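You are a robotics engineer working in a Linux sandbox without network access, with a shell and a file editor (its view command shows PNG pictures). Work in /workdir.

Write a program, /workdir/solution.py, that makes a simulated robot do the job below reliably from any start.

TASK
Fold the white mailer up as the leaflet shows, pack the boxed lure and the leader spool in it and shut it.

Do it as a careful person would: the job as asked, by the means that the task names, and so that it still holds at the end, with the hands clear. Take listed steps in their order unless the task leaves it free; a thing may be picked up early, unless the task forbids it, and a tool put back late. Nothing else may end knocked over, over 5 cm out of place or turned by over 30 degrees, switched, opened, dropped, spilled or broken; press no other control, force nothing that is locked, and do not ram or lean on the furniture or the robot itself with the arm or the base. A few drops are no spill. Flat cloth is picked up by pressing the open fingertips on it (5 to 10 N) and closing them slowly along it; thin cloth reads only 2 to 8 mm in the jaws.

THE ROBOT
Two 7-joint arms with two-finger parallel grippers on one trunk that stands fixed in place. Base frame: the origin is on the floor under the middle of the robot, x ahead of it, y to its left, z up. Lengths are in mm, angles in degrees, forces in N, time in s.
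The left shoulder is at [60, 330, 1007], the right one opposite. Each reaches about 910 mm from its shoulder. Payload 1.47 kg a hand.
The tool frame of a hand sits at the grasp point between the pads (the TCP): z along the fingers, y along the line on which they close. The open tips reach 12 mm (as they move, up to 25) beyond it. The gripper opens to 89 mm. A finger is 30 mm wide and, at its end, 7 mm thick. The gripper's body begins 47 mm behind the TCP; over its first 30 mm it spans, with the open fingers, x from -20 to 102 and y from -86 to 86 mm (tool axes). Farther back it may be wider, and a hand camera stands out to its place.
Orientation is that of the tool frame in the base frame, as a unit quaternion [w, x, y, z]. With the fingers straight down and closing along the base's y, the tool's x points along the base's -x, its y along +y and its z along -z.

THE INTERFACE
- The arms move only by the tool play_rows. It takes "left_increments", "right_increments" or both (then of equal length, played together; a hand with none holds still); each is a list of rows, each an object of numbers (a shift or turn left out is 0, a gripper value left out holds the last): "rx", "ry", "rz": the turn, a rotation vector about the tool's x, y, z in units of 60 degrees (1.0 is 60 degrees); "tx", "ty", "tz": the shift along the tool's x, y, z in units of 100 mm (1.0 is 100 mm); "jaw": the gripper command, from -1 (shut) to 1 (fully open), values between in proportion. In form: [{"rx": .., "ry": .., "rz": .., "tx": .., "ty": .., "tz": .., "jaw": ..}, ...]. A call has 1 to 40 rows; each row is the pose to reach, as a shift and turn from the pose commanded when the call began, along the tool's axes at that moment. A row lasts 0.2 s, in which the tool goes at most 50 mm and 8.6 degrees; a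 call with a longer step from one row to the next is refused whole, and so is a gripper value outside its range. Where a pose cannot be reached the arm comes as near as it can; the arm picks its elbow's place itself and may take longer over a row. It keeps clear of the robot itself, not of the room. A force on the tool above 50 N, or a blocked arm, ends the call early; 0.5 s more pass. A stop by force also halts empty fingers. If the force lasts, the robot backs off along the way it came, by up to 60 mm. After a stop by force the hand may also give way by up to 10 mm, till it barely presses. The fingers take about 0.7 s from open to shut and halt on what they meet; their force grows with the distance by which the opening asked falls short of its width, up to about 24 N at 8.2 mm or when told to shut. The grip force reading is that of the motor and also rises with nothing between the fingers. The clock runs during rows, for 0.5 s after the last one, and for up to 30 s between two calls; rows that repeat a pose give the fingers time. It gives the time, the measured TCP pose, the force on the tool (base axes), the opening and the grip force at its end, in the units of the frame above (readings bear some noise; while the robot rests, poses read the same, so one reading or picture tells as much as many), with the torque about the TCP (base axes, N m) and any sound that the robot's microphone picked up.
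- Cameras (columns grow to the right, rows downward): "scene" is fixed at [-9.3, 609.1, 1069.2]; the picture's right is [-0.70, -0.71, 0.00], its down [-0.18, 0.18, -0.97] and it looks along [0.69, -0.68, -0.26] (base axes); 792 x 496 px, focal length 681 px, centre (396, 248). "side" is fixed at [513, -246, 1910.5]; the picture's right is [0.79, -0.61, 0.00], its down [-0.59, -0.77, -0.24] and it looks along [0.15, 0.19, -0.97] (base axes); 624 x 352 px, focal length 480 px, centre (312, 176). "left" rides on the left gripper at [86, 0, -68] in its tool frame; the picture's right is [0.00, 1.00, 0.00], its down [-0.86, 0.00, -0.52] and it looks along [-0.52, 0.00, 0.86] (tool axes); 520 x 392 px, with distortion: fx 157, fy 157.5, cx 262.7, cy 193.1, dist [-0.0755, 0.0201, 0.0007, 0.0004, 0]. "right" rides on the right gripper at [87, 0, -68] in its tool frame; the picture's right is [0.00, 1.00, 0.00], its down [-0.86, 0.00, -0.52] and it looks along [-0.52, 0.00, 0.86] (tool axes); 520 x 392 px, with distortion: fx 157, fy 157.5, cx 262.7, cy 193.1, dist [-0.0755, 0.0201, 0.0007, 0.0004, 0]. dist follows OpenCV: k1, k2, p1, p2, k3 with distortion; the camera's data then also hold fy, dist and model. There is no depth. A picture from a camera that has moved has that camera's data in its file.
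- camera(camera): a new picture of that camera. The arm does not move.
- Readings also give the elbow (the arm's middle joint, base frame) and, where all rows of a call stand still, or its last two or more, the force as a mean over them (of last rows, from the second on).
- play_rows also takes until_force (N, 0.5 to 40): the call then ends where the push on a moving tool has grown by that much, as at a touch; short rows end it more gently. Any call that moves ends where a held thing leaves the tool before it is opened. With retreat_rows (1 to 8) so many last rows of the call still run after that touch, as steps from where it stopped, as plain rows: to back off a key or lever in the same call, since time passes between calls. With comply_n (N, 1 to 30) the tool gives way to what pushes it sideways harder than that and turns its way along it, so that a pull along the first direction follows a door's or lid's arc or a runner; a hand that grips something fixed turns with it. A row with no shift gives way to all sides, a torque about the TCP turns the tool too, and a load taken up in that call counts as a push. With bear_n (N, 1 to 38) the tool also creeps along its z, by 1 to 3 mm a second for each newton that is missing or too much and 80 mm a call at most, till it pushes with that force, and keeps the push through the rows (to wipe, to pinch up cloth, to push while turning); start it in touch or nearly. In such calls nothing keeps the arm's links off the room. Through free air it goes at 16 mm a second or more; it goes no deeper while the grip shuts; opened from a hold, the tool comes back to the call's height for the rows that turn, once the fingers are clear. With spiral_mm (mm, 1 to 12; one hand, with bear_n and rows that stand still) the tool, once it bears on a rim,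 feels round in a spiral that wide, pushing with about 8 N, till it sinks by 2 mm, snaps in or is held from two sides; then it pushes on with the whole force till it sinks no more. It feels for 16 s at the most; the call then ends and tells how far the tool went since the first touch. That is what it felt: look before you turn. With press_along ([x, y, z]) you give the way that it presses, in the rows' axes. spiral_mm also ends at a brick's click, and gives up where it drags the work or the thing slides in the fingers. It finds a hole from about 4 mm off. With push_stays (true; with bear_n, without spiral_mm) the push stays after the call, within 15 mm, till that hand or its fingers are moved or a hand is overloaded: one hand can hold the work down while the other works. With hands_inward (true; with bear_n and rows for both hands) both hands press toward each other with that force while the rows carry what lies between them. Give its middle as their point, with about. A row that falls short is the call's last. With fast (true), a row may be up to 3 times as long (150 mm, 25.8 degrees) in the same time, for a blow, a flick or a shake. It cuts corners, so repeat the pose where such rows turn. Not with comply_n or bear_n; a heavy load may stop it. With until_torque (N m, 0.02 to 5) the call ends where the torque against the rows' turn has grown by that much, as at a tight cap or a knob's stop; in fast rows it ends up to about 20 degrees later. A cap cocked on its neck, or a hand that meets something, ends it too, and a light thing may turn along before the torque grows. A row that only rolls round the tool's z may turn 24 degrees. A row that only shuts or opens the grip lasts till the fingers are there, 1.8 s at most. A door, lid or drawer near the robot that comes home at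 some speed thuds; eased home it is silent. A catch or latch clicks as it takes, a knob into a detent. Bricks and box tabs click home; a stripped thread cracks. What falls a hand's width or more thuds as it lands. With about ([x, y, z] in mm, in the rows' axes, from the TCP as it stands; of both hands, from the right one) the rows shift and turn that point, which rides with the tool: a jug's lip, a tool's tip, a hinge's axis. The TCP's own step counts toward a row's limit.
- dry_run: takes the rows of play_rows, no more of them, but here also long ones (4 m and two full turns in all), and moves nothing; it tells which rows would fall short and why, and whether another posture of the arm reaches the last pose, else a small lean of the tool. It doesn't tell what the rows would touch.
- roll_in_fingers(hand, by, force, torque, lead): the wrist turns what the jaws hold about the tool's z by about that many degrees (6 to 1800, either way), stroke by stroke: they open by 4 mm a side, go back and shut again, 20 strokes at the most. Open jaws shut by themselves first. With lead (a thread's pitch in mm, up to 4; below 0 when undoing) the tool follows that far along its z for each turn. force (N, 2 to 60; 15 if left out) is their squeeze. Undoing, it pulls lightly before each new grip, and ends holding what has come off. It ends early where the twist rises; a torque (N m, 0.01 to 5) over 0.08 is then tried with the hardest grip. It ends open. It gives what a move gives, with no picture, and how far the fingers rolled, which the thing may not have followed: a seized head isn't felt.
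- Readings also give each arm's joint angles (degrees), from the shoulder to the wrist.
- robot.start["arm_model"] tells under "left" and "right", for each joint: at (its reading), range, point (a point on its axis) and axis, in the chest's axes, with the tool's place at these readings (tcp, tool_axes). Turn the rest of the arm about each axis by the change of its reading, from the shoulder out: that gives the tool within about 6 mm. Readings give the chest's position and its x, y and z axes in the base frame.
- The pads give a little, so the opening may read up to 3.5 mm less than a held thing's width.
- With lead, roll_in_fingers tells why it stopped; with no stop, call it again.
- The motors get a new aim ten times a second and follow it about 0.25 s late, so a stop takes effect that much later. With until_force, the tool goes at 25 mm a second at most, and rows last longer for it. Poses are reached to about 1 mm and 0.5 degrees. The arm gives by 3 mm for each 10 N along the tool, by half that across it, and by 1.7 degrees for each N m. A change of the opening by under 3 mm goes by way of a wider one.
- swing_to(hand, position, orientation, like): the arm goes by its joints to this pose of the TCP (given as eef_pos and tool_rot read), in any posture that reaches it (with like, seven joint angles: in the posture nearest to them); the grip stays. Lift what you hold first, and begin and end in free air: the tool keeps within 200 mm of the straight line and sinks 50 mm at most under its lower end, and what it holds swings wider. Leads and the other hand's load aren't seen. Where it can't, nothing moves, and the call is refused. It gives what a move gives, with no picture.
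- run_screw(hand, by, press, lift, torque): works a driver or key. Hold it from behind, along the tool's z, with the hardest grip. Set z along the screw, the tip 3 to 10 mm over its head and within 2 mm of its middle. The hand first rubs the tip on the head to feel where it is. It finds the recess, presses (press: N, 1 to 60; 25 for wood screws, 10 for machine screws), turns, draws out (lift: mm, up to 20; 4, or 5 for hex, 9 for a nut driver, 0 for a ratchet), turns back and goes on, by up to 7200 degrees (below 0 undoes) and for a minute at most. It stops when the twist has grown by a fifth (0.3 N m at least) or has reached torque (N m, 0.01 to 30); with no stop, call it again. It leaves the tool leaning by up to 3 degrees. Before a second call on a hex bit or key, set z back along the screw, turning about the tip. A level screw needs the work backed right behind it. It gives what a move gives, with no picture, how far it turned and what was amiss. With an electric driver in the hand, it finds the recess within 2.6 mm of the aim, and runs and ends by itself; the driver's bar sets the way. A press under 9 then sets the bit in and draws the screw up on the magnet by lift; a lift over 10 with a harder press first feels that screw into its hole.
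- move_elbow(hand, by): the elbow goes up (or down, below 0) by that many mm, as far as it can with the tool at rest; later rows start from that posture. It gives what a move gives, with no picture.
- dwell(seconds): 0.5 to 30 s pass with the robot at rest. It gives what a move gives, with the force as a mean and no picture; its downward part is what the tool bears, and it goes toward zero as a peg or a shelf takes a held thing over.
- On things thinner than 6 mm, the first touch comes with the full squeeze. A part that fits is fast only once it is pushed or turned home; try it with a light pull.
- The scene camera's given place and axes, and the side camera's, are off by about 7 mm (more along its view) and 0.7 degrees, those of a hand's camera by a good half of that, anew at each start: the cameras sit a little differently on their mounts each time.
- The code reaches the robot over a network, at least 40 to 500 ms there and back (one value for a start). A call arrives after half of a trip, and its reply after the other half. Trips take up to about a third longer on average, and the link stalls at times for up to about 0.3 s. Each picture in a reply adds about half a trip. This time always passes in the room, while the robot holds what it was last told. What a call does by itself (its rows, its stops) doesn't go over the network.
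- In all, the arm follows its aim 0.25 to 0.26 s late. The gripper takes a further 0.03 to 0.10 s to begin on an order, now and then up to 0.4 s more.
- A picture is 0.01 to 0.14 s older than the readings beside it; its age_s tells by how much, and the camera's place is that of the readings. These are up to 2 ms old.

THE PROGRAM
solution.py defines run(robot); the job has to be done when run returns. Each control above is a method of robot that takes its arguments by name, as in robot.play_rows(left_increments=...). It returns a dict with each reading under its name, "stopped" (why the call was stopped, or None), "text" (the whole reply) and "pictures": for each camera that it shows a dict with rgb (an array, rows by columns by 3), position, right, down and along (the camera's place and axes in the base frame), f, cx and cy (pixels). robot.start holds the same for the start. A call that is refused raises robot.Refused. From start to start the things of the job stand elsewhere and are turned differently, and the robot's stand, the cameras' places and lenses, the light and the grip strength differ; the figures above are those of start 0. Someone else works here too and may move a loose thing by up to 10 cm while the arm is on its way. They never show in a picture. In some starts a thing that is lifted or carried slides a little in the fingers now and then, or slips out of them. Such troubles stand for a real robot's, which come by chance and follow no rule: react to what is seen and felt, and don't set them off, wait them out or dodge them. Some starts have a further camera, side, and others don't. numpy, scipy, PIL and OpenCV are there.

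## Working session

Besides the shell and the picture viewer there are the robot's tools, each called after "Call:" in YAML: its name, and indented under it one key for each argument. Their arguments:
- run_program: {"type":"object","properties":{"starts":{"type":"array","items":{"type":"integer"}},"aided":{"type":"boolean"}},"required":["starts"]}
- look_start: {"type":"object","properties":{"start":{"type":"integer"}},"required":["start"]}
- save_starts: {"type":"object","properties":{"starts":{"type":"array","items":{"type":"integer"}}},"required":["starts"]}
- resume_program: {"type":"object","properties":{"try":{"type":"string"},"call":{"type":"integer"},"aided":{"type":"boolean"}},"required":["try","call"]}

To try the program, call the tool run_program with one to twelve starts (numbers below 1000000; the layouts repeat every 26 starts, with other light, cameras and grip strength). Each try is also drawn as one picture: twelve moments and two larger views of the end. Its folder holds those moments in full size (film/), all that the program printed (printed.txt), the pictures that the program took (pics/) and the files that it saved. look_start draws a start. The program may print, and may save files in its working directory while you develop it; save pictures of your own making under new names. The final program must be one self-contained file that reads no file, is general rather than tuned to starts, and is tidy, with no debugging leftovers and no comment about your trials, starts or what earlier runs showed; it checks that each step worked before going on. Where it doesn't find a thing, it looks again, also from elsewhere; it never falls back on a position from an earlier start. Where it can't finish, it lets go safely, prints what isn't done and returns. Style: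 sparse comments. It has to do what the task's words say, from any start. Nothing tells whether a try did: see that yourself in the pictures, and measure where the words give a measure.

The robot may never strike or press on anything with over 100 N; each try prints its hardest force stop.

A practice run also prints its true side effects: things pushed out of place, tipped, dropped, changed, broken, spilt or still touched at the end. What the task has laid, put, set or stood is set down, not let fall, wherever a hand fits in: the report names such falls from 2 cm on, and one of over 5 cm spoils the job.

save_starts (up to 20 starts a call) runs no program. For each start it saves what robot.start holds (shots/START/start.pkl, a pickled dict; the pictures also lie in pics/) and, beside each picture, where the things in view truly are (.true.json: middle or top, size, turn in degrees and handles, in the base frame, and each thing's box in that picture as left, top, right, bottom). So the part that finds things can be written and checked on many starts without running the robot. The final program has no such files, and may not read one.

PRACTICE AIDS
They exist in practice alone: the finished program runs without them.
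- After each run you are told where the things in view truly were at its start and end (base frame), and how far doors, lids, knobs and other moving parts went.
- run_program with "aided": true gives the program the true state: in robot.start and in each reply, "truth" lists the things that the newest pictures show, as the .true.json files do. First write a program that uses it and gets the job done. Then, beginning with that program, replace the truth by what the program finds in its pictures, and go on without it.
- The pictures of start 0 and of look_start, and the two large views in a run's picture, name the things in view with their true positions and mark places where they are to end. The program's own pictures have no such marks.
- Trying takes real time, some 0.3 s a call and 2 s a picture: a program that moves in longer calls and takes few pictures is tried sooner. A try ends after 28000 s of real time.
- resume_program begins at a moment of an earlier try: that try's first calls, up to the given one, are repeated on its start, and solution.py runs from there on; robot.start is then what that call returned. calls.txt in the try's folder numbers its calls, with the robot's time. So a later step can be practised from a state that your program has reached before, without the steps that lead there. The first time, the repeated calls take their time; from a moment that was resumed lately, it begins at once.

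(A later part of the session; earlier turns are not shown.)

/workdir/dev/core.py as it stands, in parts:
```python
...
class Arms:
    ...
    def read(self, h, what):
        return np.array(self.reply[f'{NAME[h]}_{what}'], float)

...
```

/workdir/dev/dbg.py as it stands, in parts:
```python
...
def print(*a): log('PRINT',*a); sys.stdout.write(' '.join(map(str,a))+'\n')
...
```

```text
truly, at the start (base frame, mm): white mailer middle [683.0, -10.0, 741.0], turned 124.0 degrees; boxed lure middle [642.0, 282.0, 749.0], turned 58.0 degrees; white mailer inside top [680.0, -12.0, 743.0], turned 124.0 degrees; leader spool middle [839.0, -250.0, 748.0], turned -34.0 degrees; white mailer tuck flap middle [466.0, -156.0, 741.0], turned to -0.0 degrees (shut 90.0, open 0.0); white mailer right inner wall middle [577.0, 149.0, 741.0], turned to 0.0 degrees (shut 90.0, open 0.0); white mailer right wall top middle [596.0, 121.0, 741.0], turned to 0.0 degrees (shut 90.0, open 0.0); white mailer right back ear middle [545.0, 37.0, 741.0], turned to 0.0 degrees (shut 90.0, open 0.0); white mailer right lid wing middle [477.0, -22.0, 741.0], turned to 0.0 degrees (shut 90.0, open 0.0); white mailer right outer wall middle [614.0, 93.0, 741.0], turned to -0.0 degrees (shut 90.0, open 0.0); white mailer lid middle [536.0, -109.0, 741.0], turned to -0.0 degrees (shut 90.0, open 0.0); white mailer left lid wing middle [593.0, -196.0, 741.0], turned to 0.0 degrees (shut 90.0, open 0.0); white mailer right front ear middle [692.0, 135.0, 741.0], turned to -0.0 degrees (shut 90.0, open 0.0); white mailer back wall middle [609.0, -60.0, 741.0], turned to -0.0 degrees (shut 90.0, open 0.0); white mailer left back ear middle [674.0, -156.0, 741.0], turned to 0.0 degrees (shut 90.0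, open 0.0)
truly, at the end (base frame, mm): white mailer middle [553.0, 5.0, 741.0], turned -91.0 degrees; boxed lure middle [585.0, 4.0, 752.0], turned 87.0 degrees; white mailer inside top [557.0, 5.0, 743.0], turned -91.0 degrees; leader spool middle [535.0, 8.0, 751.0], turned 6.0 degrees; white mailer right wall top middle [551.0, -85.0, 803.0], turned to 80.5 degrees (shut 90.0, open 0.0); white mailer left wall top middle [556.0, 95.0, 803.0], turned to 80.7 degrees (shut 90.0, open 0.0); white mailer right outer wall middle [551.0, -89.0, 772.0], turned to 89.6 degrees (shut 90.0, open 0.0); white mailer right lid wing middle [552.0, -72.0, 778.0], turned to 101.9 degrees (shut 90.0, open 0.0); white mailer right inner wall middle [551.0, -81.0, 774.0], turned to 98.7 degrees (shut 90.0, open 0.0); white mailer left outer wall middle [556.0, 98.0, 772.0], turned to 89.6 degrees (shut 90.0, open 0.0); white mailer right front ear middle [517.0, -84.0, 772.0], turned to 89.5 degrees (shut 90.0, open 0.0); white mailer left lid wing middle [555.0, 82.0, 778.0], turned to 103.0 degrees (shut 90.0, open 0.0); white mailer left inner wall middle [555.0, 91.0, 774.0], turned to 98.5 degrees (shut 90.0, open 0.0); white mailer right back ear middle [583.0, -86.0, 770.0], turned to 89.5 degrees (shut 90.0, open 0.0); white mailer left front ear middle [522.0, 96.0, 772.0], turned to 89.5 degrees (shut 90.0, open 0.0); white mailer left back ear middle [588.0, 94.0, 770.0], turned to 89.5 degrees (shut 90.0, open 0.0)
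truly, parts that move: white mailer tuck flap turns from 90 (shut) to 0 (open) degrees: -0 at the start, -0 to 108.7 on the way, 88.5 at the end; white mailer right inner wall turns from 90 (shut) to 0 (open) degrees: 0 at the start, -0.5 to 109.6 on the way, 98.7 at the end; white mailer right wall top turns from 90 (shut) to 0 (open) degrees: 0 at the start, -0.7 to 97.6 on the way, 80.5 at the end; white mailer right back ear turns from 90 (shut) to 0 (open) degrees: 0 at the start, -74.8 to 143.2 on the way, 89.5 at the end; white mailer right lid wing turns from 90 (shut) to 0 (open) degrees: 0 at the start, 0 to 172 on the way, 101.9 at the end; white mailer right outer wall turns from 90 (shut) to 0 (open) degrees: -0 at the start, -0 to 90.4 on the way, 89.6 at the end; white mailer lid turns from 90 (shut) to 0 (open) degrees: -0 at the start, -4.1 to 91.1 on the way, 91 at the end; white mailer left lid wing turns from 90 (shut) to 0 (open) degrees: 0 at the start, -0.4 to 172 on the way, 103 at the end
The mailer is folded, packed and shut.

start 315: the program ran to its end; ended at 1067 s after 410 calls; force stops 0; side effects: none; picture: runs/069_start315/film.png
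truly, at the start (base frame, mm): white mailer middle [685.0, 36.0, 741.0], turned 87.0 degrees; boxed lure middle [873.0, 407.0, 749.0], turned -95.0 degrees; white mailer inside top [681.0, 37.0, 743.0], turned 87.0 degrees; leader spool middle [725.0, -274.0, 748.0], turned -3.0 degrees; white mailer left lid wing middle [502.0, -60.0, 741.0], turned to 0.0 degrees (shut 90.0, open 0.0); white mailer left back ear middle [592.0, -75.0, 741.0], turned to 0.0 degrees (shut 90.0, open 0.0); white mailer lid middle [508.0, 45.0, 741.0], turned to -0.0 degrees (shut 90.0, open 0.0); white mailer tuck flap middle [424.0, 49.0, 741.0], turned to -0.0 degrees (shut 90.0, open 0.0); white mailer back wall middle [596.0, 41.0, 741.0], turned to -0.0 degrees (shut 90.0, open 0.0); white mailer left wall top middle [678.0, -121.0, 741.0], turned to 0.0 degrees (shut 90.0, open 0.0); white mailer left inner wall middle [676.0, -154.0, 741.0], turned to 0.0 degrees (shut 90.0, open 0.0); white mailer left outer wall middle [680.0, -87.0, 741.0], turned to -0.0 degrees (shut 90.0, open 0.0); white mailer right lid wing middle [512.0, 149.0, 741.0], turned to 0.0 degrees (shut 90.0, open 0.0); white mailer left front ear middle [768.0, -84.0, 741.0], turned to -0.0 degrees (shut 90.0, open 0.0); white mailer right back ear middle [603.0, 157.0, 741.0], turned to 0.0 degrees (shut 90.0, open 0.0); white mailer front wall middle [775.0, 32.0, 741.0], turned to 0.0 degrees (shut 90.0, open 0.0)
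truly, at the end (base frame, mm): white mailer middle [551.0, 9.0, 741.0], turned -90.0 degrees; boxed lure middle [584.0, 10.0, 752.0], turned -91.0 degrees; white mailer inside top [555.0, 9.0, 743.0], turned -90.0 degrees; leader spool middle [529.0, 8.0, 751.0], turned 37.0 degrees; white mailer right wall top middle [551.0, -81.0, 803.0], turned to 80.4 degrees (shut 90.0, open 0.0); white mailer left wall top middle [551.0, 99.0, 803.0], turned to 80.8 degrees (shut 90.0, open 0.0); white mailer left outer wall middle [551.0, 102.0, 772.0], turned to 89.6 degrees (shut 90.0, open 0.0); white mailer right outer wall middle [551.0, -85.0, 772.0], turned to 89.6 degrees (shut 90.0, open 0.0); white mailer right lid wing middle [551.0, -68.0, 778.0], turned to 102.1 degrees (shut 90.0, open 0.0); white mailer right inner wall middle [551.0, -77.0, 774.0], turned to 98.8 degrees (shut 90.0, open 0.0); white mailer left inner wall middle [551.0, 95.0, 774.0], turned to 98.4 degrees (shut 90.0, open 0.0); white mailer left lid wing middle [552.0, 86.0, 778.0], turned to 101.9 degrees (shut 90.0, open 0.0); white mailer left front ear middle [518.0, 99.0, 771.0], turned to 89.5 degrees (shut 90.0, open 0.0); white mailer right front ear middle [518.0, -81.0, 771.0], turned to 89.5 degrees (shut 90.0, open 0.0); white mailer right back ear middle [583.0, -81.0, 770.0], turned to 89.5 degrees (shut 90.0, open 0.0); white mailer left back ear middle [584.0, 99.0, 770.0], turned to 89.5 degrees (shut 90.0, open 0.0)
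truly, parts that move: white mailer left lid wing turns from 90 (shut) to 0 (open) degrees: 0 at the start, 0 to 172 on the way, 101.9 at the end; white mailer left back ear turns from 90 (shut) to 0 (open) degrees: 0 at the start, -75 to 144.4 on the way, 89.5 at the end; white mailer lid turns from 90 (shut) to 0 (open) degrees: -0 at the start, -4.8 to 91.1 on the way, 91 at the end; white mailer tuck flap turns from 90 (shut) to 0 (open) degrees: -0 at the start, -1.4 to 109.2 on the way, 88.5 at the end; white mailer back wall turns from 90 (shut) to 0 (open) degrees: -0 at the start, -0 to 161.4 on the way, 91.3 at the end; white mailer left wall top turns from 90 (shut) to 0 (open) degrees: 0 at the start, 0 to 96.9 on the way, 80.8 at the end; white mailer left inner wall turns from 90 (shut) to 0 (open) degrees: 0 at the start, -0.5 to 102.8 on the way, 98.4 at the end; white mailer left outer wall turns from 90 (shut) to 0 (open) degrees: -0 at the start, -0.1 to 90.4 on the way, 89.6 at the end
The mailer is folded, packed and shut.

start 316: the program ran to its end; ended at 810 s after 334 calls; force stops 0; side effects: none; picture: runs/069_start316/film.png
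truly, at the start (base frame, mm): white mailer middle [571.0, 122.0, 741.0], turned -96.0 degrees; boxed lure middle [792.0, 488.0, 749.0], turned -178.0 degrees; white mailer inside top [575.0, 122.0, 743.0], turned -96.0 degrees; leader spool middle [681.0, -189.0, 748.0], turned -34.0 degrees; white mailer right inner wall middle [550.0, -68.0, 741.0], turned to 0.0 degrees (shut 90.0, open 0.0); white mailer right wall top middle [554.0, -35.0, 741.0], turned to 0.0 degrees (shut 90.0, open 0.0); white mailer right outer wall middle [557.0, -1.0, 741.0], turned to -0.0 degrees (shut 90.0, open 0.0); white mailer right front ear middle [471.0, 16.0, 741.0], turned to -0.0 degrees (shut 90.0, open 0.0); white mailer right back ear middle [646.0, -3.0, 741.0], turned to 0.0 degrees (shut 90.0, open 0.0); white mailer right lid wing middle [737.0, -1.0, 741.0], turned to 0.0 degrees (shut 90.0, open 0.0); white mailer front wall middle [482.0, 132.0, 741.0], turned to 0.0 degrees (shut 90.0, open 0.0); white mailer back wall middle [660.0, 113.0, 741.0], turned to -0.0 degrees (shut 90.0, open 0.0); white mailer lid middle [747.0, 103.0, 741.0], turned to -0.0 degrees (shut 90.0, open 0.0); white mailer left outer wall middle [584.0, 245.0, 741.0], turned to -0.0 degrees (shut 90.0, open 0.0); white mailer left front ear middle [495.0, 247.0, 741.0], turned to -0.0 degrees (shut 90.0, open 0.0); white mailer tuck flap middle [831.0, 94.0, 741.0], turned to -0.0 degrees (shut 90.0, open 0.0)
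truly, at the end (base frame, mm): white mailer middle [544.0, 9.0, 741.0], turned -91.0 degrees; boxed lure middle [577.0, 11.0, 752.0], turned -91.0 degrees; white mailer inside top [548.0, 9.0, 743.0], turned -91.0 degrees; leader spool middle [524.0, 10.0, 751.0], turned 6.0 degrees; white mailer left wall top middle [546.0, 99.0, 803.0], turned to 80.0 degrees (shut 90.0, open 0.0); white mailer right wall top middle [542.0, -81.0, 803.0], turned to 81.6 degrees (shut 90.0, open 0.0); white mailer left outer wall middle [546.0, 102.0, 772.0], turned to 89.6 degrees (shut 90.0, open 0.0); white mailer right outer wall middle [542.0, -85.0, 772.0], turned to 89.6 degrees (shut 90.0, open 0.0); white mailer left lid wing middle [545.0, 86.0, 778.0], turned to 101.6 degrees (shut 90.0, open 0.0); white mailer left inner wall middle [545.0, 95.0, 774.0], turned to 99.2 degrees (shut 90.0, open 0.0); white mailer right lid wing middle [543.0, -69.0, 778.0], turned to 101.9 degrees (shut 90.0, open 0.0); white mailer right inner wall middle [542.0, -78.0, 773.0], turned to 97.7 degrees (shut 90.0, open 0.0); white mailer left front ear middle [512.0, 99.0, 771.0], turned to 89.5 degrees (shut 90.0, open 0.0); white mailer left back ear middle [578.0, 98.0, 770.0], turned to 89.5 degrees (shut 90.0, open 0.0); white mailer right front ear middle [509.0, -81.0, 771.0], turned to 89.5 degrees (shut 90.0, open 0.0); white mailer right back ear middle [574.0, -82.0, 770.0], turned to 89.5 degrees (shut 90.0, open 0.0)
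truly, parts that move: white mailer right inner wall turns from 90 (shut) to 0 (open) degrees: 0 at the start, 0 to 103.5 on the way, 97.7 at the end; white mailer right wall top turns from 90 (shut) to 0 (open) degrees: 0 at the start, -0.7 to 96.2 on the way, 81.6 at the end; white mailer right outer wall turns from 90 (shut) to 0 (open) degrees: -0 at the start, -0 to 90.4 on the way, 89.6 at the end; white mailer right front ear turns from 90 (shut) to 0 (open) degrees: -0 at the start, -0.1 to 146.3 on the way, 89.5 at the end; white mailer right back ear turns from 90 (shut) to 0 (open) degrees: 0 at the start, -75.2 to 144.4 on the way, 89.5 at the end; white mailer right lid wing turns from 90 (shut) to 0 (open) degrees: 0 at the start, 0 to 172 on the way, 101.9 at the end; white mailer front wall turns from 90 (shut) to 0 (open) degrees: 0 at the start, 0 to 132.3 on the way, 89.1 at the end; white mailer back wall turns from 90 (shut) to 0 (open) degrees: -0 at the start, -0 to 161.5 on the way, 91.3 at the end
The mailer is folded, packed and shut.

start 317: the program ran to its end; ended at 829 s after 357 calls; force stops 0; side effects: none; picture: runs/069_start317/film.png
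truly, at the start (base frame, mm): white mailer middle [631.0, 31.0, 741.0], turned 39.0 degrees; boxed lure middle [768.0, 257.0, 749.0], turned -170.0 degrees; white mailer inside top [629.0, 34.0, 743.0], turned 39.0 degrees; leader spool middle [730.0, -207.0, 748.0], turned -34.0 degrees
truly, at the end (base frame, mm): white mailer middle [543.0, 10.0, 741.0], turned -90.0 degrees; boxed lure middle [576.0, 9.0, 752.0], turned -91.0 degrees; white mailer inside top [547.0, 10.0, 743.0], turned -90.0 degrees; leader spool middle [520.0, 9.0, 751.0], turned 7.0 degrees; white mailer left wall top middle [543.0, 100.0, 803.0], turned to 80.1 degrees (shut 90.0, open 0.0); white mailer right wall top middle [543.0, -80.0, 803.0], turned to 80.4 degrees (shut 90.0, open 0.0); white mailer left outer wall middle [543.0, 104.0, 772.0], turned to 89.6 degrees (shut 90.0, open 0.0); white mailer right outer wall middle [543.0, -83.0, 772.0], turned to 89.6 degrees (shut 90.0, open 0.0); white mailer left inner wall middle [543.0, 96.0, 774.0], turned to 99.1 degrees (shut 90.0, open 0.0); white mailer left lid wing middle [543.0, 87.0, 778.0], turned to 102.9 degrees (shut 90.0, open 0.0); white mailer right lid wing middle [543.0, -67.0, 778.0], turned to 101.9 degrees (shut 90.0, open 0.0); white mailer right inner wall middle [543.0, -76.0, 774.0], turned to 98.8 degrees (shut 90.0, open 0.0); white mailer left front ear middle [510.0, 100.0, 771.0], turned to 89.5 degrees (shut 90.0, open 0.0); white mailer left back ear middle [575.0, 100.0, 770.0], turned to 89.5 degrees (shut 90.0, open 0.0); white mailer right front ear middle [510.0, -80.0, 771.0], turned to 89.5 degrees (shut 90.0, open 0.0); white mailer right back ear middle [575.0, -80.0, 770.0], turned to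 89.5 degrees (shut 90.0, open 0.0)
truly, parts that move: white mailer tuck flap turns from 90 (shut) to 0 (open) degrees: -0 at the start, -0.7 to 108.7 on the way, 88.5 at the end; white mailer lid turns from 90 (shut) to 0 (open) degrees: -0 at the start, -5.3 to 91.1 on the way, 91 at the end; white mailer right lid wing turns from 90 (shut) to 0 (open) degrees: 0 at the start, 0 to 172 on the way, 101.9 at the end; white mailer left lid wing turns from 90 (shut) to 0 (open) degrees: 0 at the start, -0.3 to 172 on the way, 102.9 at the end; white mailer back wall turns from 90 (shut) to 0 (open) degrees: -0 at the start, -0 to 161.4 on the way, 91.3 at the end; white mailer right back ear turns from 90 (shut) to 0 (open) degrees: 0 at the start, -74.7 to 145.4 on the way, 89.5 at the end; white mailer left back ear turns from 90 (shut) to 0 (open) degrees: 0 at the start, -74.7 to 144.8 on the way, 89.5 at the end; white mailer right outer wall turns from 90 (shut) to 0 (open) degrees: -0 at the start, -0 to 90.4 on the way, 89.6 at the end
The mailer is folded, packed and shut.

start 318: the program ran to its end; ended at 729 s after 311 calls; force stops 0; side effects: none; picture: runs/069_start318/film.png
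truly, at the start (base frame, mm): white mailer middle [580.0, 48.0, 741.0], turned -107.0 degrees; boxed lure middle [741.0, 325.0, 749.0], turned -150.0 degrees; white mailer inside top [583.0, 46.0, 743.0], turned -107.0 degrees; leader spool middle [647.0, -311.0, 748.0], turned 83.0 degrees
truly, at the end (base frame, mm): white mailer middle [542.0, 9.0, 741.0], turned -91.0 degrees; boxed lure middle [575.0, 9.0, 752.0], turned -92.0 degrees; white mailer inside top [546.0, 9.0, 743.0], turned -91.0 degrees; leader spool middle [520.0, 8.0, 751.0], turned 122.0 degrees; white mailer right wall top middle [541.0, -82.0, 803.0], turned to 80.2 degrees (shut 90.0, open 0.0); white mailer left wall top middle [543.0, 99.0, 803.0], turned to 81.2 degrees (shut 90.0, open 0.0); white mailer right outer wall middle [541.0, -85.0, 772.0], turned to 89.6 degrees (shut 90.0, open 0.0); white mailer left outer wall middle [543.0, 102.0, 772.0], turned to 89.6 degrees (shut 90.0, open 0.0); white mailer right lid wing middle [541.0, -69.0, 778.0], turned to 101.7 degrees (shut 90.0, open 0.0); white mailer right inner wall middle [541.0, -78.0, 774.0], turned to 99.0 degrees (shut 90.0, open 0.0); white mailer left lid wing middle [543.0, 86.0, 778.0], turned to 101.7 degrees (shut 90.0, open 0.0); white mailer left inner wall middle [543.0, 95.0, 774.0], turned to 98.0 degrees (shut 90.0, open 0.0); white mailer right front ear middle [508.0, -81.0, 771.0], turned to 89.5 degrees (shut 90.0, open 0.0); white mailer left front ear middle [509.0, 99.0, 771.0], turned to 89.5 degrees (shut 90.0, open 0.0); white mailer right back ear middle [573.0, -82.0, 770.0], turned to 89.5 degrees (shut 90.0, open 0.0); white mailer left back ear middle [575.0, 98.0, 770.0], turned to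 89.5 degrees (shut 90.0, open 0.0)
truly, parts that move: white mailer left front ear turns from 90 (shut) to 0 (open) degrees: -0 at the start, -1.5 to 148 on the way, 89.5 at the end; white mailer left wall top turns from 90 (shut) to 0 (open) degrees: 0 at the start, 0 to 98.4 on the way, 81.2 at the end; white mailer left outer wall turns from 90 (shut) to 0 (open) degrees: -0 at the start, -0 to 90.4 on the way, 89.6 at the end; white mailer left inner wall turns from 90 (shut) to 0 (open) degrees: 0 at the start, -0.9 to 100.9 on the way, 98 at the end; white mailer front wall turns from 90 (shut) to 0 (open) degrees: 0 at the start, 0 to 132.6 on the way, 89.1 at the end; white mailer left back ear turns from 90 (shut) to 0 (open) degrees: 0 at the start, -74.9 to 143.1 on the way, 89.5 at the end; white mailer back wall turns from 90 (shut) to 0 (open) degrees: -0 at the start, -0 to 161.4 on the way, 91.3 at the end; white mailer right front ear turns from 90 (shut) to 0 (open) degrees: -0 at the start, -0.1 to 147.2 on the way, 89.5 at the end
The mailer is folded, packed and shut.

start 319: the program ran to its end; ended at 773 s after 331 calls; force stops 0; side effects: none; picture: runs/069_start319/film.png
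truly, at the start (base frame, mm): white mailer middle [570.0, 0.0, 741.0], turned -69.0 degrees; boxed lure middle [686.0, 268.0, 749.0], turned 107.0 degrees; white mailer inside top [573.0, 1.0, 743.0], turned -69.0 degrees; leader spool middle [769.0, -155.0, 748.0], turned -3.0 degrees; white mailer left inner wall middle [501.0, 178.0, 741.0], turned to 0.0 degrees (shut 90.0, open 0.0); white mailer left wall top middle [513.0, 147.0, 741.0], turned to 0.0 degrees (shut 90.0, open 0.0); white mailer left front ear middle [446.0, 77.0, 741.0], turned to -0.0 degrees (shut 90.0, open 0.0); white mailer left outer wall middle [525.0, 116.0, 741.0], turned to -0.0 degrees (shut 90.0, open 0.0); white mailer left back ear middle [610.0, 140.0, 741.0], turned to 0.0 degrees (shut 90.0, open 0.0); white mailer front wall middle [486.0, -32.0, 741.0], turned to 0.0 degrees (shut 90.0, open 0.0); white mailer left lid wing middle [699.0, 161.0, 741.0], turned to 0.0 degrees (shut 90.0, open 0.0); white mailer back wall middle [653.0, 32.0, 741.0], turned to -0.0 degrees (shut 90.0, open 0.0)
truly, at the end (base frame, mm): white mailer middle [544.0, 9.0, 741.0], turned -91.0 degrees; boxed lure middle [576.0, 5.0, 752.0], turned 87.0 degrees; white mailer inside top [548.0, 9.0, 743.0], turned -91.0 degrees; leader spool middle [520.0, 9.0, 751.0], turned 36.0 degrees; white mailer right wall top middle [542.0, -81.0, 803.0], turned to 80.3 degrees (shut 90.0, open 0.0); white mailer left wall top middle [546.0, 99.0, 803.0], turned to 81.3 degrees (shut 90.0, open 0.0); white mailer right outer wall middle [542.0, -84.0, 772.0], turned to 89.6 degrees (shut 90.0, open 0.0); white mailer right lid wing middle [543.0, -68.0, 778.0], turned to 101.7 degrees (shut 90.0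, open 0.0); white mailer right inner wall middle [542.0, -77.0, 774.0], turned to 98.9 degrees (shut 90.0, open 0.0); white mailer left outer wall middle [546.0, 103.0, 772.0], turned to 89.6 degrees (shut 90.0, open 0.0); white mailer left lid wing middle [546.0, 86.0, 778.0], turned to 102.9 degrees (shut 90.0, open 0.0); white mailer left inner wall middle [546.0, 95.0, 774.0], turned to 98.0 degrees (shut 90.0, open 0.0); white mailer right front ear middle [509.0, -80.0, 771.0], turned to 89.5 degrees (shut 90.0, open 0.0); white mailer right back ear middle [574.0, -82.0, 770.0], turned to 89.5 degrees (shut 90.0, open 0.0); white mailer left front ear middle [513.0, 100.0, 771.0], turned to 89.5 degrees (shut 90.0, open 0.0); white mailer left back ear middle [578.0, 99.0, 770.0], turned to 89.5 degrees (shut 90.0, open 0.0)
truly, parts that move: white mailer left inner wall turns from 90 (shut) to 0 (open) degrees: 0 at the start, -0.9 to 109.5 on the way, 98 at the end; white mailer left wall top turns from 90 (shut) to 0 (open) degrees: 0 at the start, 0 to 93 on the way, 81.3 at the end; white mailer left front ear turns from 90 (shut) to 0 (open) degrees: -0 at the start, -0.8 to 146.1 on the way, 89.5 at the end; white mailer left outer wall turns from 90 (shut) to 0 (open) degrees: -0 at the start, -0 to 90.4 on the way, 89.6 at the end; white mailer left back ear turns from 90 (shut) to 0 (open) degrees: 0 at the start, -75.9 to 143.4 on the way, 89.5 at the end; white mailer front wall turns from 90 (shut) to 0 (open) degrees: 0 at the start, 0 to 132.9 on the way, 89.1 at the end; white mailer left lid wing turns from 90 (shut) to 0 (open) degrees: 0 at the start, 0 to 172 on the way, 102.9 at the end; white mailer back wall turns from 90 (shut) to 0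 (open) degrees: -0 at the start, -0 to 161.7 on the way, 91.3 at the end
The mailer is folded, packed and shut.
```

```bash
cd /workdir; ls runs/069_start308/film | tr '\n' ' '; cat > dev/ends.py <<'E'
import sys,glob,cv2,numpy as np
ims=[]
for d in sorted(glob.glob(f'/workdir/runs/{sys.argv[1]}_*')):
    fs=sorted(glob.glob(d+'/film/*.png')+glob.glob(d+'/film/*.jpg')); im=cv2.imread(fs[11])
    h,w=im.shape[:2]; im=cv2.resize(im[int(h*.22):int(h*.9),int(w*.38):int(w*.88)],(400,340)); cv2.putText(im,d[-3:],(5,18),0,.6,(0,255,255),2); ims.append(im)
    print(d[-3:],len(glob.glob(d+'/pics/*.png')),open(d+'/printed.txt').read().strip()[:150])
cv2.imwrite('/tmp/ends.png',np.vstack([np.hstack(ims[k:k+4]) for k in (0,4,8)]))
E
python dev/ends.py 069
```

```text
00_0s.png 01_28s.png 02_67s.png 03_93s.png 04_136s.png 05_171s.png 06_249s.png 07_317s.png 08_439s.png 09_544s.png 10_712s.png 11_756s.png 308 62 The mailer is folded, packed and shut.
309 62 The mailer is folded, packed and shut.
310 61 The mailer is folded, packed and shut.
311 62 The mailer is folded, packed and shut.
312 63 The mailer is folded, packed and shut.
313 59 The mailer is folded, packed and shut.
314 74 The mailer is folded, packed and shut.
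315 85 The mailer is folded, packed and shut.
316 63 The mailer is folded, packed and shut.
317 72 The mailer is folded, packed and shut.
318 58 The mailer is folded, packed and shut.
319 62 The mailer is folded, packed and shut.
```

View /tmp/ends.png

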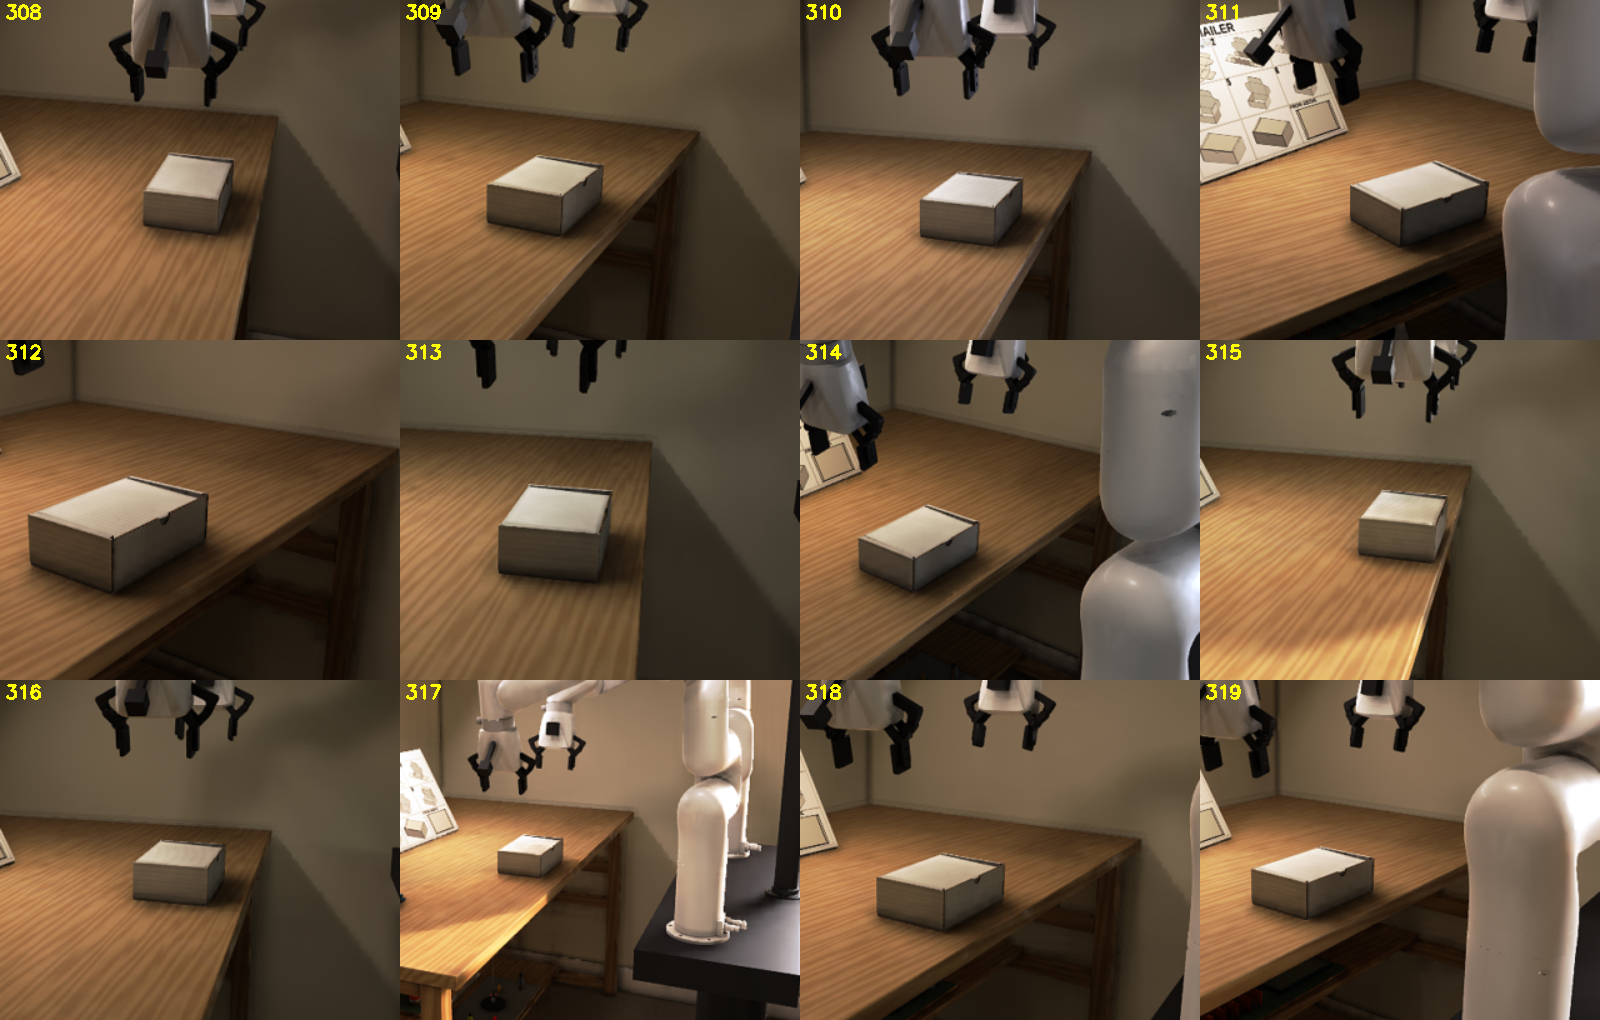

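```bash
cd /workdir; cmp solution.py cand_069.py && cp solution.py final_069.py
```

```text
(no output)
```

Call:
run_program:
  starts: [320,321,322,323,324,325,326,327,328,329,330,331]

```text
start 320: the program ran to its end; ended at 851 s after 371 calls; force stops 0; side effects: none; picture: runs/070_start320/film.png
truly, at the start (base frame, mm): white mailer middle [631.0, -164.0, 741.0], turned 52.0 degrees; boxed lure middle [567.0, 186.0, 749.0], turned -83.0 degrees; white mailer inside top [628.0, -162.0, 743.0], turned 52.0 degrees; leader spool middle [848.0, -370.0, 748.0], turned 113.0 degrees; white mailer tuck flap middle [424.0, -4.0, 741.0], turned to -0.0 degrees (shut 90.0, open 0.0); white mailer right lid wing middle [554.0, 28.0, 741.0], turned to 0.0 degrees (shut 90.0, open 0.0); white mailer lid middle [491.0, -56.0, 741.0], turned to -0.0 degrees (shut 90.0, open 0.0); white mailer right back ear middle [632.0, -18.0, 741.0], turned to 0.0 degrees (shut 90.0, open 0.0); white mailer back wall middle [560.0, -109.0, 741.0], turned to -0.0 degrees (shut 90.0, open 0.0); white mailer left lid wing middle [426.0, -138.0, 741.0], turned to 0.0 degrees (shut 90.0, open 0.0); white mailer left inner wall middle [515.0, -315.0, 741.0], turned to 0.0 degrees (shut 90.0, open 0.0); white mailer left wall top middle [535.0, -289.0, 741.0], turned to 0.0 degrees (shut 90.0, open 0.0); white mailer left back ear middle [491.0, -202.0, 741.0], turned to 0.0 degrees (shut 90.0, open 0.0); white mailer left outer wall middle [556.0, -262.0, 741.0], turned to -0.0 degrees (shut 90.0, open 0.0); white mailer right outer wall middle [707.0, -66.0, 741.0], turned to -0.0 degrees (shut 90.0, open 0.0); white mailer right wall top middle [728.0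, -39.0, 741.0], turned to 0.0 degrees (shut 90.0, open 0.0)
truly, at the end (base frame, mm): white mailer middle [544.0, 10.0, 741.0], turned -90.0 degrees; boxed lure middle [576.0, 9.0, 752.0], turned -91.0 degrees; white mailer inside top [548.0, 10.0, 743.0], turned -90.0 degrees; leader spool middle [521.0, 10.0, 751.0], turned 144.0 degrees; white mailer left wall top middle [544.0, 101.0, 803.0], turned to 80.7 degrees (shut 90.0, open 0.0); white mailer right wall top middle [544.0, -80.0, 803.0], turned to 81.8 degrees (shut 90.0, open 0.0); white mailer left outer wall middle [544.0, 104.0, 772.0], turned to 89.6 degrees (shut 90.0, open 0.0); white mailer left lid wing middle [545.0, 88.0, 778.0], turned to 101.7 degrees (shut 90.0, open 0.0); white mailer left inner wall middle [544.0, 97.0, 774.0], turned to 98.5 degrees (shut 90.0, open 0.0); white mailer right outer wall middle [544.0, -83.0, 772.0], turned to 89.6 degrees (shut 90.0, open 0.0); white mailer right lid wing middle [545.0, -67.0, 778.0], turned to 101.8 degrees (shut 90.0, open 0.0); white mailer right inner wall middle [544.0, -76.0, 773.0], turned to 97.5 degrees (shut 90.0, open 0.0); white mailer left front ear middle [511.0, 101.0, 771.0], turned to 89.5 degrees (shut 90.0, open 0.0); white mailer left back ear middle [577.0, 100.0, 771.0], turned to 89.5 degrees (shut 90.0, open 0.0); white mailer right front ear middle [510.0, -80.0, 771.0], turned to 89.5 degrees (shut 90.0, open 0.0); white mailer right back ear middle [576.0, -80.0, 771.0], turned to 89.5 degrees (shut 90.0, open 0.0)
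truly, parts that move: white mailer tuck flap turns from 90 (shut) to 0 (open) degrees: -0 at the start, -0.9 to 106.1 on the way, 86.7 at the end; white mailer right lid wing turns from 90 (shut) to 0 (open) degrees: 0 at the start, 0 to 172 on the way, 101.8 at the end; white mailer lid turns from 90 (shut) to 0 (open) degrees: -0 at the start, -4 to 92.7 on the way, 92.7 at the end; white mailer right back ear turns from 90 (shut) to 0 (open) degrees: 0 at the start, -75.3 to 143 on the way, 89.5 at the end; white mailer back wall turns from 90 (shut) to 0 (open) degrees: -0 at the start, -0 to 161.5 on the way, 89.6 at the end; white mailer left lid wing turns from 90 (shut) to 0 (open) degrees: 0 at the start, 0 to 172 on the way, 101.7 at the end; white mailer left inner wall turns from 90 (shut) to 0 (open) degrees: 0 at the start, 0 to 101.4 on the way, 98.5 at the end; white mailer left wall top turns from 90 (shut) to 0 (open) degrees: 0 at the start, 0 to 92.3 on the way, 80.7 at the end
The mailer is folded, packed and shut.

start 321: the program ran to its end; ended at 810 s after 319 calls; force stops 0; side effects: none; picture: runs/070_start321/film.png
truly, at the start (base frame, mm): white mailer middle [535.0, -35.0, 741.0], turned -82.0 degrees; boxed lure middle [816.0, 393.0, 749.0], turned 71.0 degrees; white mailer inside top [539.0, -34.0, 743.0], turned -82.0 degrees; leader spool middle [712.0, -311.0, 748.0], turned 57.0 degrees
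truly, at the end (base frame, mm): white mailer middle [545.0, 7.0, 741.0], turned -90.0 degrees; boxed lure middle [577.0, 6.0, 752.0], turned 88.0 degrees; white mailer inside top [549.0, 7.0, 743.0], turned -90.0 degrees; leader spool middle [519.0, 8.0, 751.0], turned 98.0 degrees; white mailer right wall top middle [544.0, -83.0, 803.0], turned to 80.7 degrees (shut 90.0, open 0.0); white mailer left wall top middle [545.0, 97.0, 803.0], turned to 80.2 degrees (shut 90.0, open 0.0); white mailer right outer wall middle [544.0, -87.0, 772.0], turned to 89.6 degrees (shut 90.0, open 0.0); white mailer right lid wing middle [544.0, -70.0, 778.0], turned to 103.0 degrees (shut 90.0, open 0.0); white mailer right inner wall middle [544.0, -79.0, 774.0], turned to 98.6 degrees (shut 90.0, open 0.0); white mailer left outer wall middle [545.0, 100.0, 772.0], turned to 89.6 degrees (shut 90.0, open 0.0); white mailer left inner wall middle [545.0, 93.0, 774.0], turned to 99.0 degrees (shut 90.0, open 0.0); white mailer left lid wing middle [545.0, 84.0, 778.0], turned to 103.0 degrees (shut 90.0, open 0.0); white mailer right front ear middle [511.0, -83.0, 771.0], turned to 89.5 degrees (shut 90.0, open 0.0); white mailer right back ear middle [576.0, -83.0, 770.0], turned to 89.5 degrees (shut 90.0, open 0.0); white mailer left front ear middle [512.0, 97.0, 771.0], turned to 89.5 degrees (shut 90.0, open 0.0); white mailer left back ear middle [577.0, 97.0, 770.0], turned to 89.5 degrees (shut 90.0, open 0.0)
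truly, parts that move: white mailer left inner wall turns from 90 (shut) to 0 (open) degrees: 0 at the start, -0.4 to 108.9 on the way, 99 at the end; white mailer left wall top turns from 90 (shut) to 0 (open) degrees: 0 at the start, 0 to 91.9 on the way, 80.2 at the end; white mailer left outer wall turns from 90 (shut) to 0 (open) degrees: -0 at the start, -0 to 90.4 on the way, 89.6 at the end; white mailer left back ear turns from 90 (shut) to 0 (open) degrees: 0 at the start, -74.7 to 142.6 on the way, 89.5 at the end; white mailer left front ear turns from 90 (shut) to 0 (open) degrees: -0 at the start, -1 to 149.1 on the way, 89.5 at the end; white mailer left lid wing turns from 90 (shut) to 0 (open) degrees: 0 at the start, 0 to 172 on the way, 103 at the end; white mailer back wall turns from 90 (shut) to 0 (open) degrees: -0 at the start, -0 to 161.4 on the way, 91.3 at the end; white mailer front wall turns from 90 (shut) to 0 (open) degrees: 0 at the start, 0 to 132.7 on the way, 89.1 at the end
The mailer is folded, packed and shut.

start 322: the program ran to its end; ended at 627 s after 287 calls; force stops 0; side effects: none; picture: runs/070_start322/film.png
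truly, at the start (base frame, mm): white mailer middle [557.0, 112.0, 741.0], turned -108.0 degrees; boxed lure middle [791.0, 502.0, 749.0], turned 161.0 degrees; white mailer inside top [560.0, 111.0, 743.0], turned -108.0 degrees; leader spool middle [790.0, -109.0, 748.0], turned 36.0 degrees; white mailer left front ear middle [509.0, 250.0, 741.0], turned to -0.0 degrees (shut 90.0, open 0.0); white mailer left inner wall middle [616.0, 294.0, 741.0], turned to 0.0 degrees (shut 90.0, open 0.0); white mailer left wall top middle [605.0, 262.0, 741.0], turned to 0.0 degrees (shut 90.0, open 0.0); white mailer left outer wall middle [595.0, 230.0, 741.0], turned to -0.0 degrees (shut 90.0, open 0.0); white mailer front wall middle [472.0, 140.0, 741.0], turned to 0.0 degrees (shut 90.0, open 0.0); white mailer left back ear middle [676.0, 195.0, 741.0], turned to 0.0 degrees (shut 90.0, open 0.0); white mailer right front ear middle [437.0, 29.0, 741.0], turned to -0.0 degrees (shut 90.0, open 0.0); white mailer back wall middle [642.0, 85.0, 741.0], turned to -0.0 degrees (shut 90.0, open 0.0)
truly, at the end (base frame, mm): white mailer middle [586.0, 9.0, 741.0], turned -90.0 degrees; boxed lure middle [672.0, 446.0, 749.0], turned 172.0 degrees; white mailer inside top [590.0, 9.0, 743.0], turned -90.0 degrees; leader spool middle [680.0, -286.0, 748.0], turned 36.0 degrees; white mailer left wall top middle [586.0, 99.0, 803.0], turned to 79.9 degrees (shut 90.0, open 0.0); white mailer left lid wing middle [655.0, 114.0, 860.0], turned to 0.3 degrees (shut 90.0, open 0.0); white mailer left front ear middle [553.0, 99.0, 771.0], turned to 89.5 degrees (shut 90.0, open 0.0); white mailer right wall top middle [587.0, -81.0, 803.0], turned to 79.9 degrees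 (shut 90.0, open 0.0); white mailer right front ear middle [554.0, -81.0, 771.0], turned to 89.5 degrees (shut 90.0, open 0.0); white mailer right lid wing middle [656.0, -95.0, 860.0], turned to 0.0 degrees (shut 90.0, open 0.0); white mailer left outer wall middle [586.0, 103.0, 772.0], turned to 89.6 degrees (shut 90.0, open 0.0); white mailer left inner wall middle [586.0, 95.0, 774.0], turned to 99.3 degrees (shut 90.0, open 0.0); white mailer right outer wall middle [587.0, -85.0, 772.0], turned to 89.6 degrees (shut 90.0, open 0.0); white mailer right inner wall middle [587.0, -77.0, 774.0], turned to 99.3 degrees (shut 90.0, open 0.0); white mailer left back ear middle [621.0, 99.0, 773.0], turned to 89.5 degrees (shut 90.0, open 0.0); white mailer right back ear middle [622.0, -81.0, 773.0], turned to 89.5 degrees (shut 90.0, open 0.0)
truly, parts that move: white mailer left front ear turns from 90 (shut) to 0 (open) degrees: -0 at the start, -0.6 to 149.5 on the way, 89.5 at the end; white mailer left inner wall turns from 90 (shut) to 0 (open) degrees: 0 at the start, -0.1 to 102.5 on the way, 99.3 at the end; white mailer left wall top turns from 90 (shut) to 0 (open) degrees: 0 at the start, 0 to 92.4 on the way, 79.9 at the end; white mailer left outer wall turns from 90 (shut) to 0 (open) degrees: -0 at the start, -0 to 90.4 on the way, 89.6 at the end; white mailer front wall turns from 90 (shut) to 0 (open) degrees: 0 at the start, 0 to 134.1 on the way, 89.5 at the end; white mailer left back ear turns from 90 (shut) to 0 (open) degrees: 0 at the start, -75.1 to 144.2 on the way, 89.5 at the end; white mailer right front ear turns from 90 (shut) to 0 (open) degrees: -0 at the start, -0.2 to 149.5 on the way, 89.5 at the end; white mailer back wall turns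 from 90 (shut) to 0 (open) degrees: -0 at the start, -0 to 161.5 on the way, 84.7 at the end
Stopped: the boxed lure cannot be moved. Not done: pack the boxed lure, pack the leader spool, shut the lid.

start 323: the program ran to its end; ended at 782 s after 338 calls; force stops 0; side effects: none; picture: runs/070_start323/film.png
truly, at the start (base frame, mm): white mailer middle [568.0, -96.0, 741.0], turned -79.0 degrees; boxed lure middle [791.0, 186.0, 749.0], turned 18.0 degrees; white mailer inside top [572.0, -95.0, 743.0], turned -79.0 degrees; leader spool middle [750.0, -429.0, 748.0], turned 114.0 degrees
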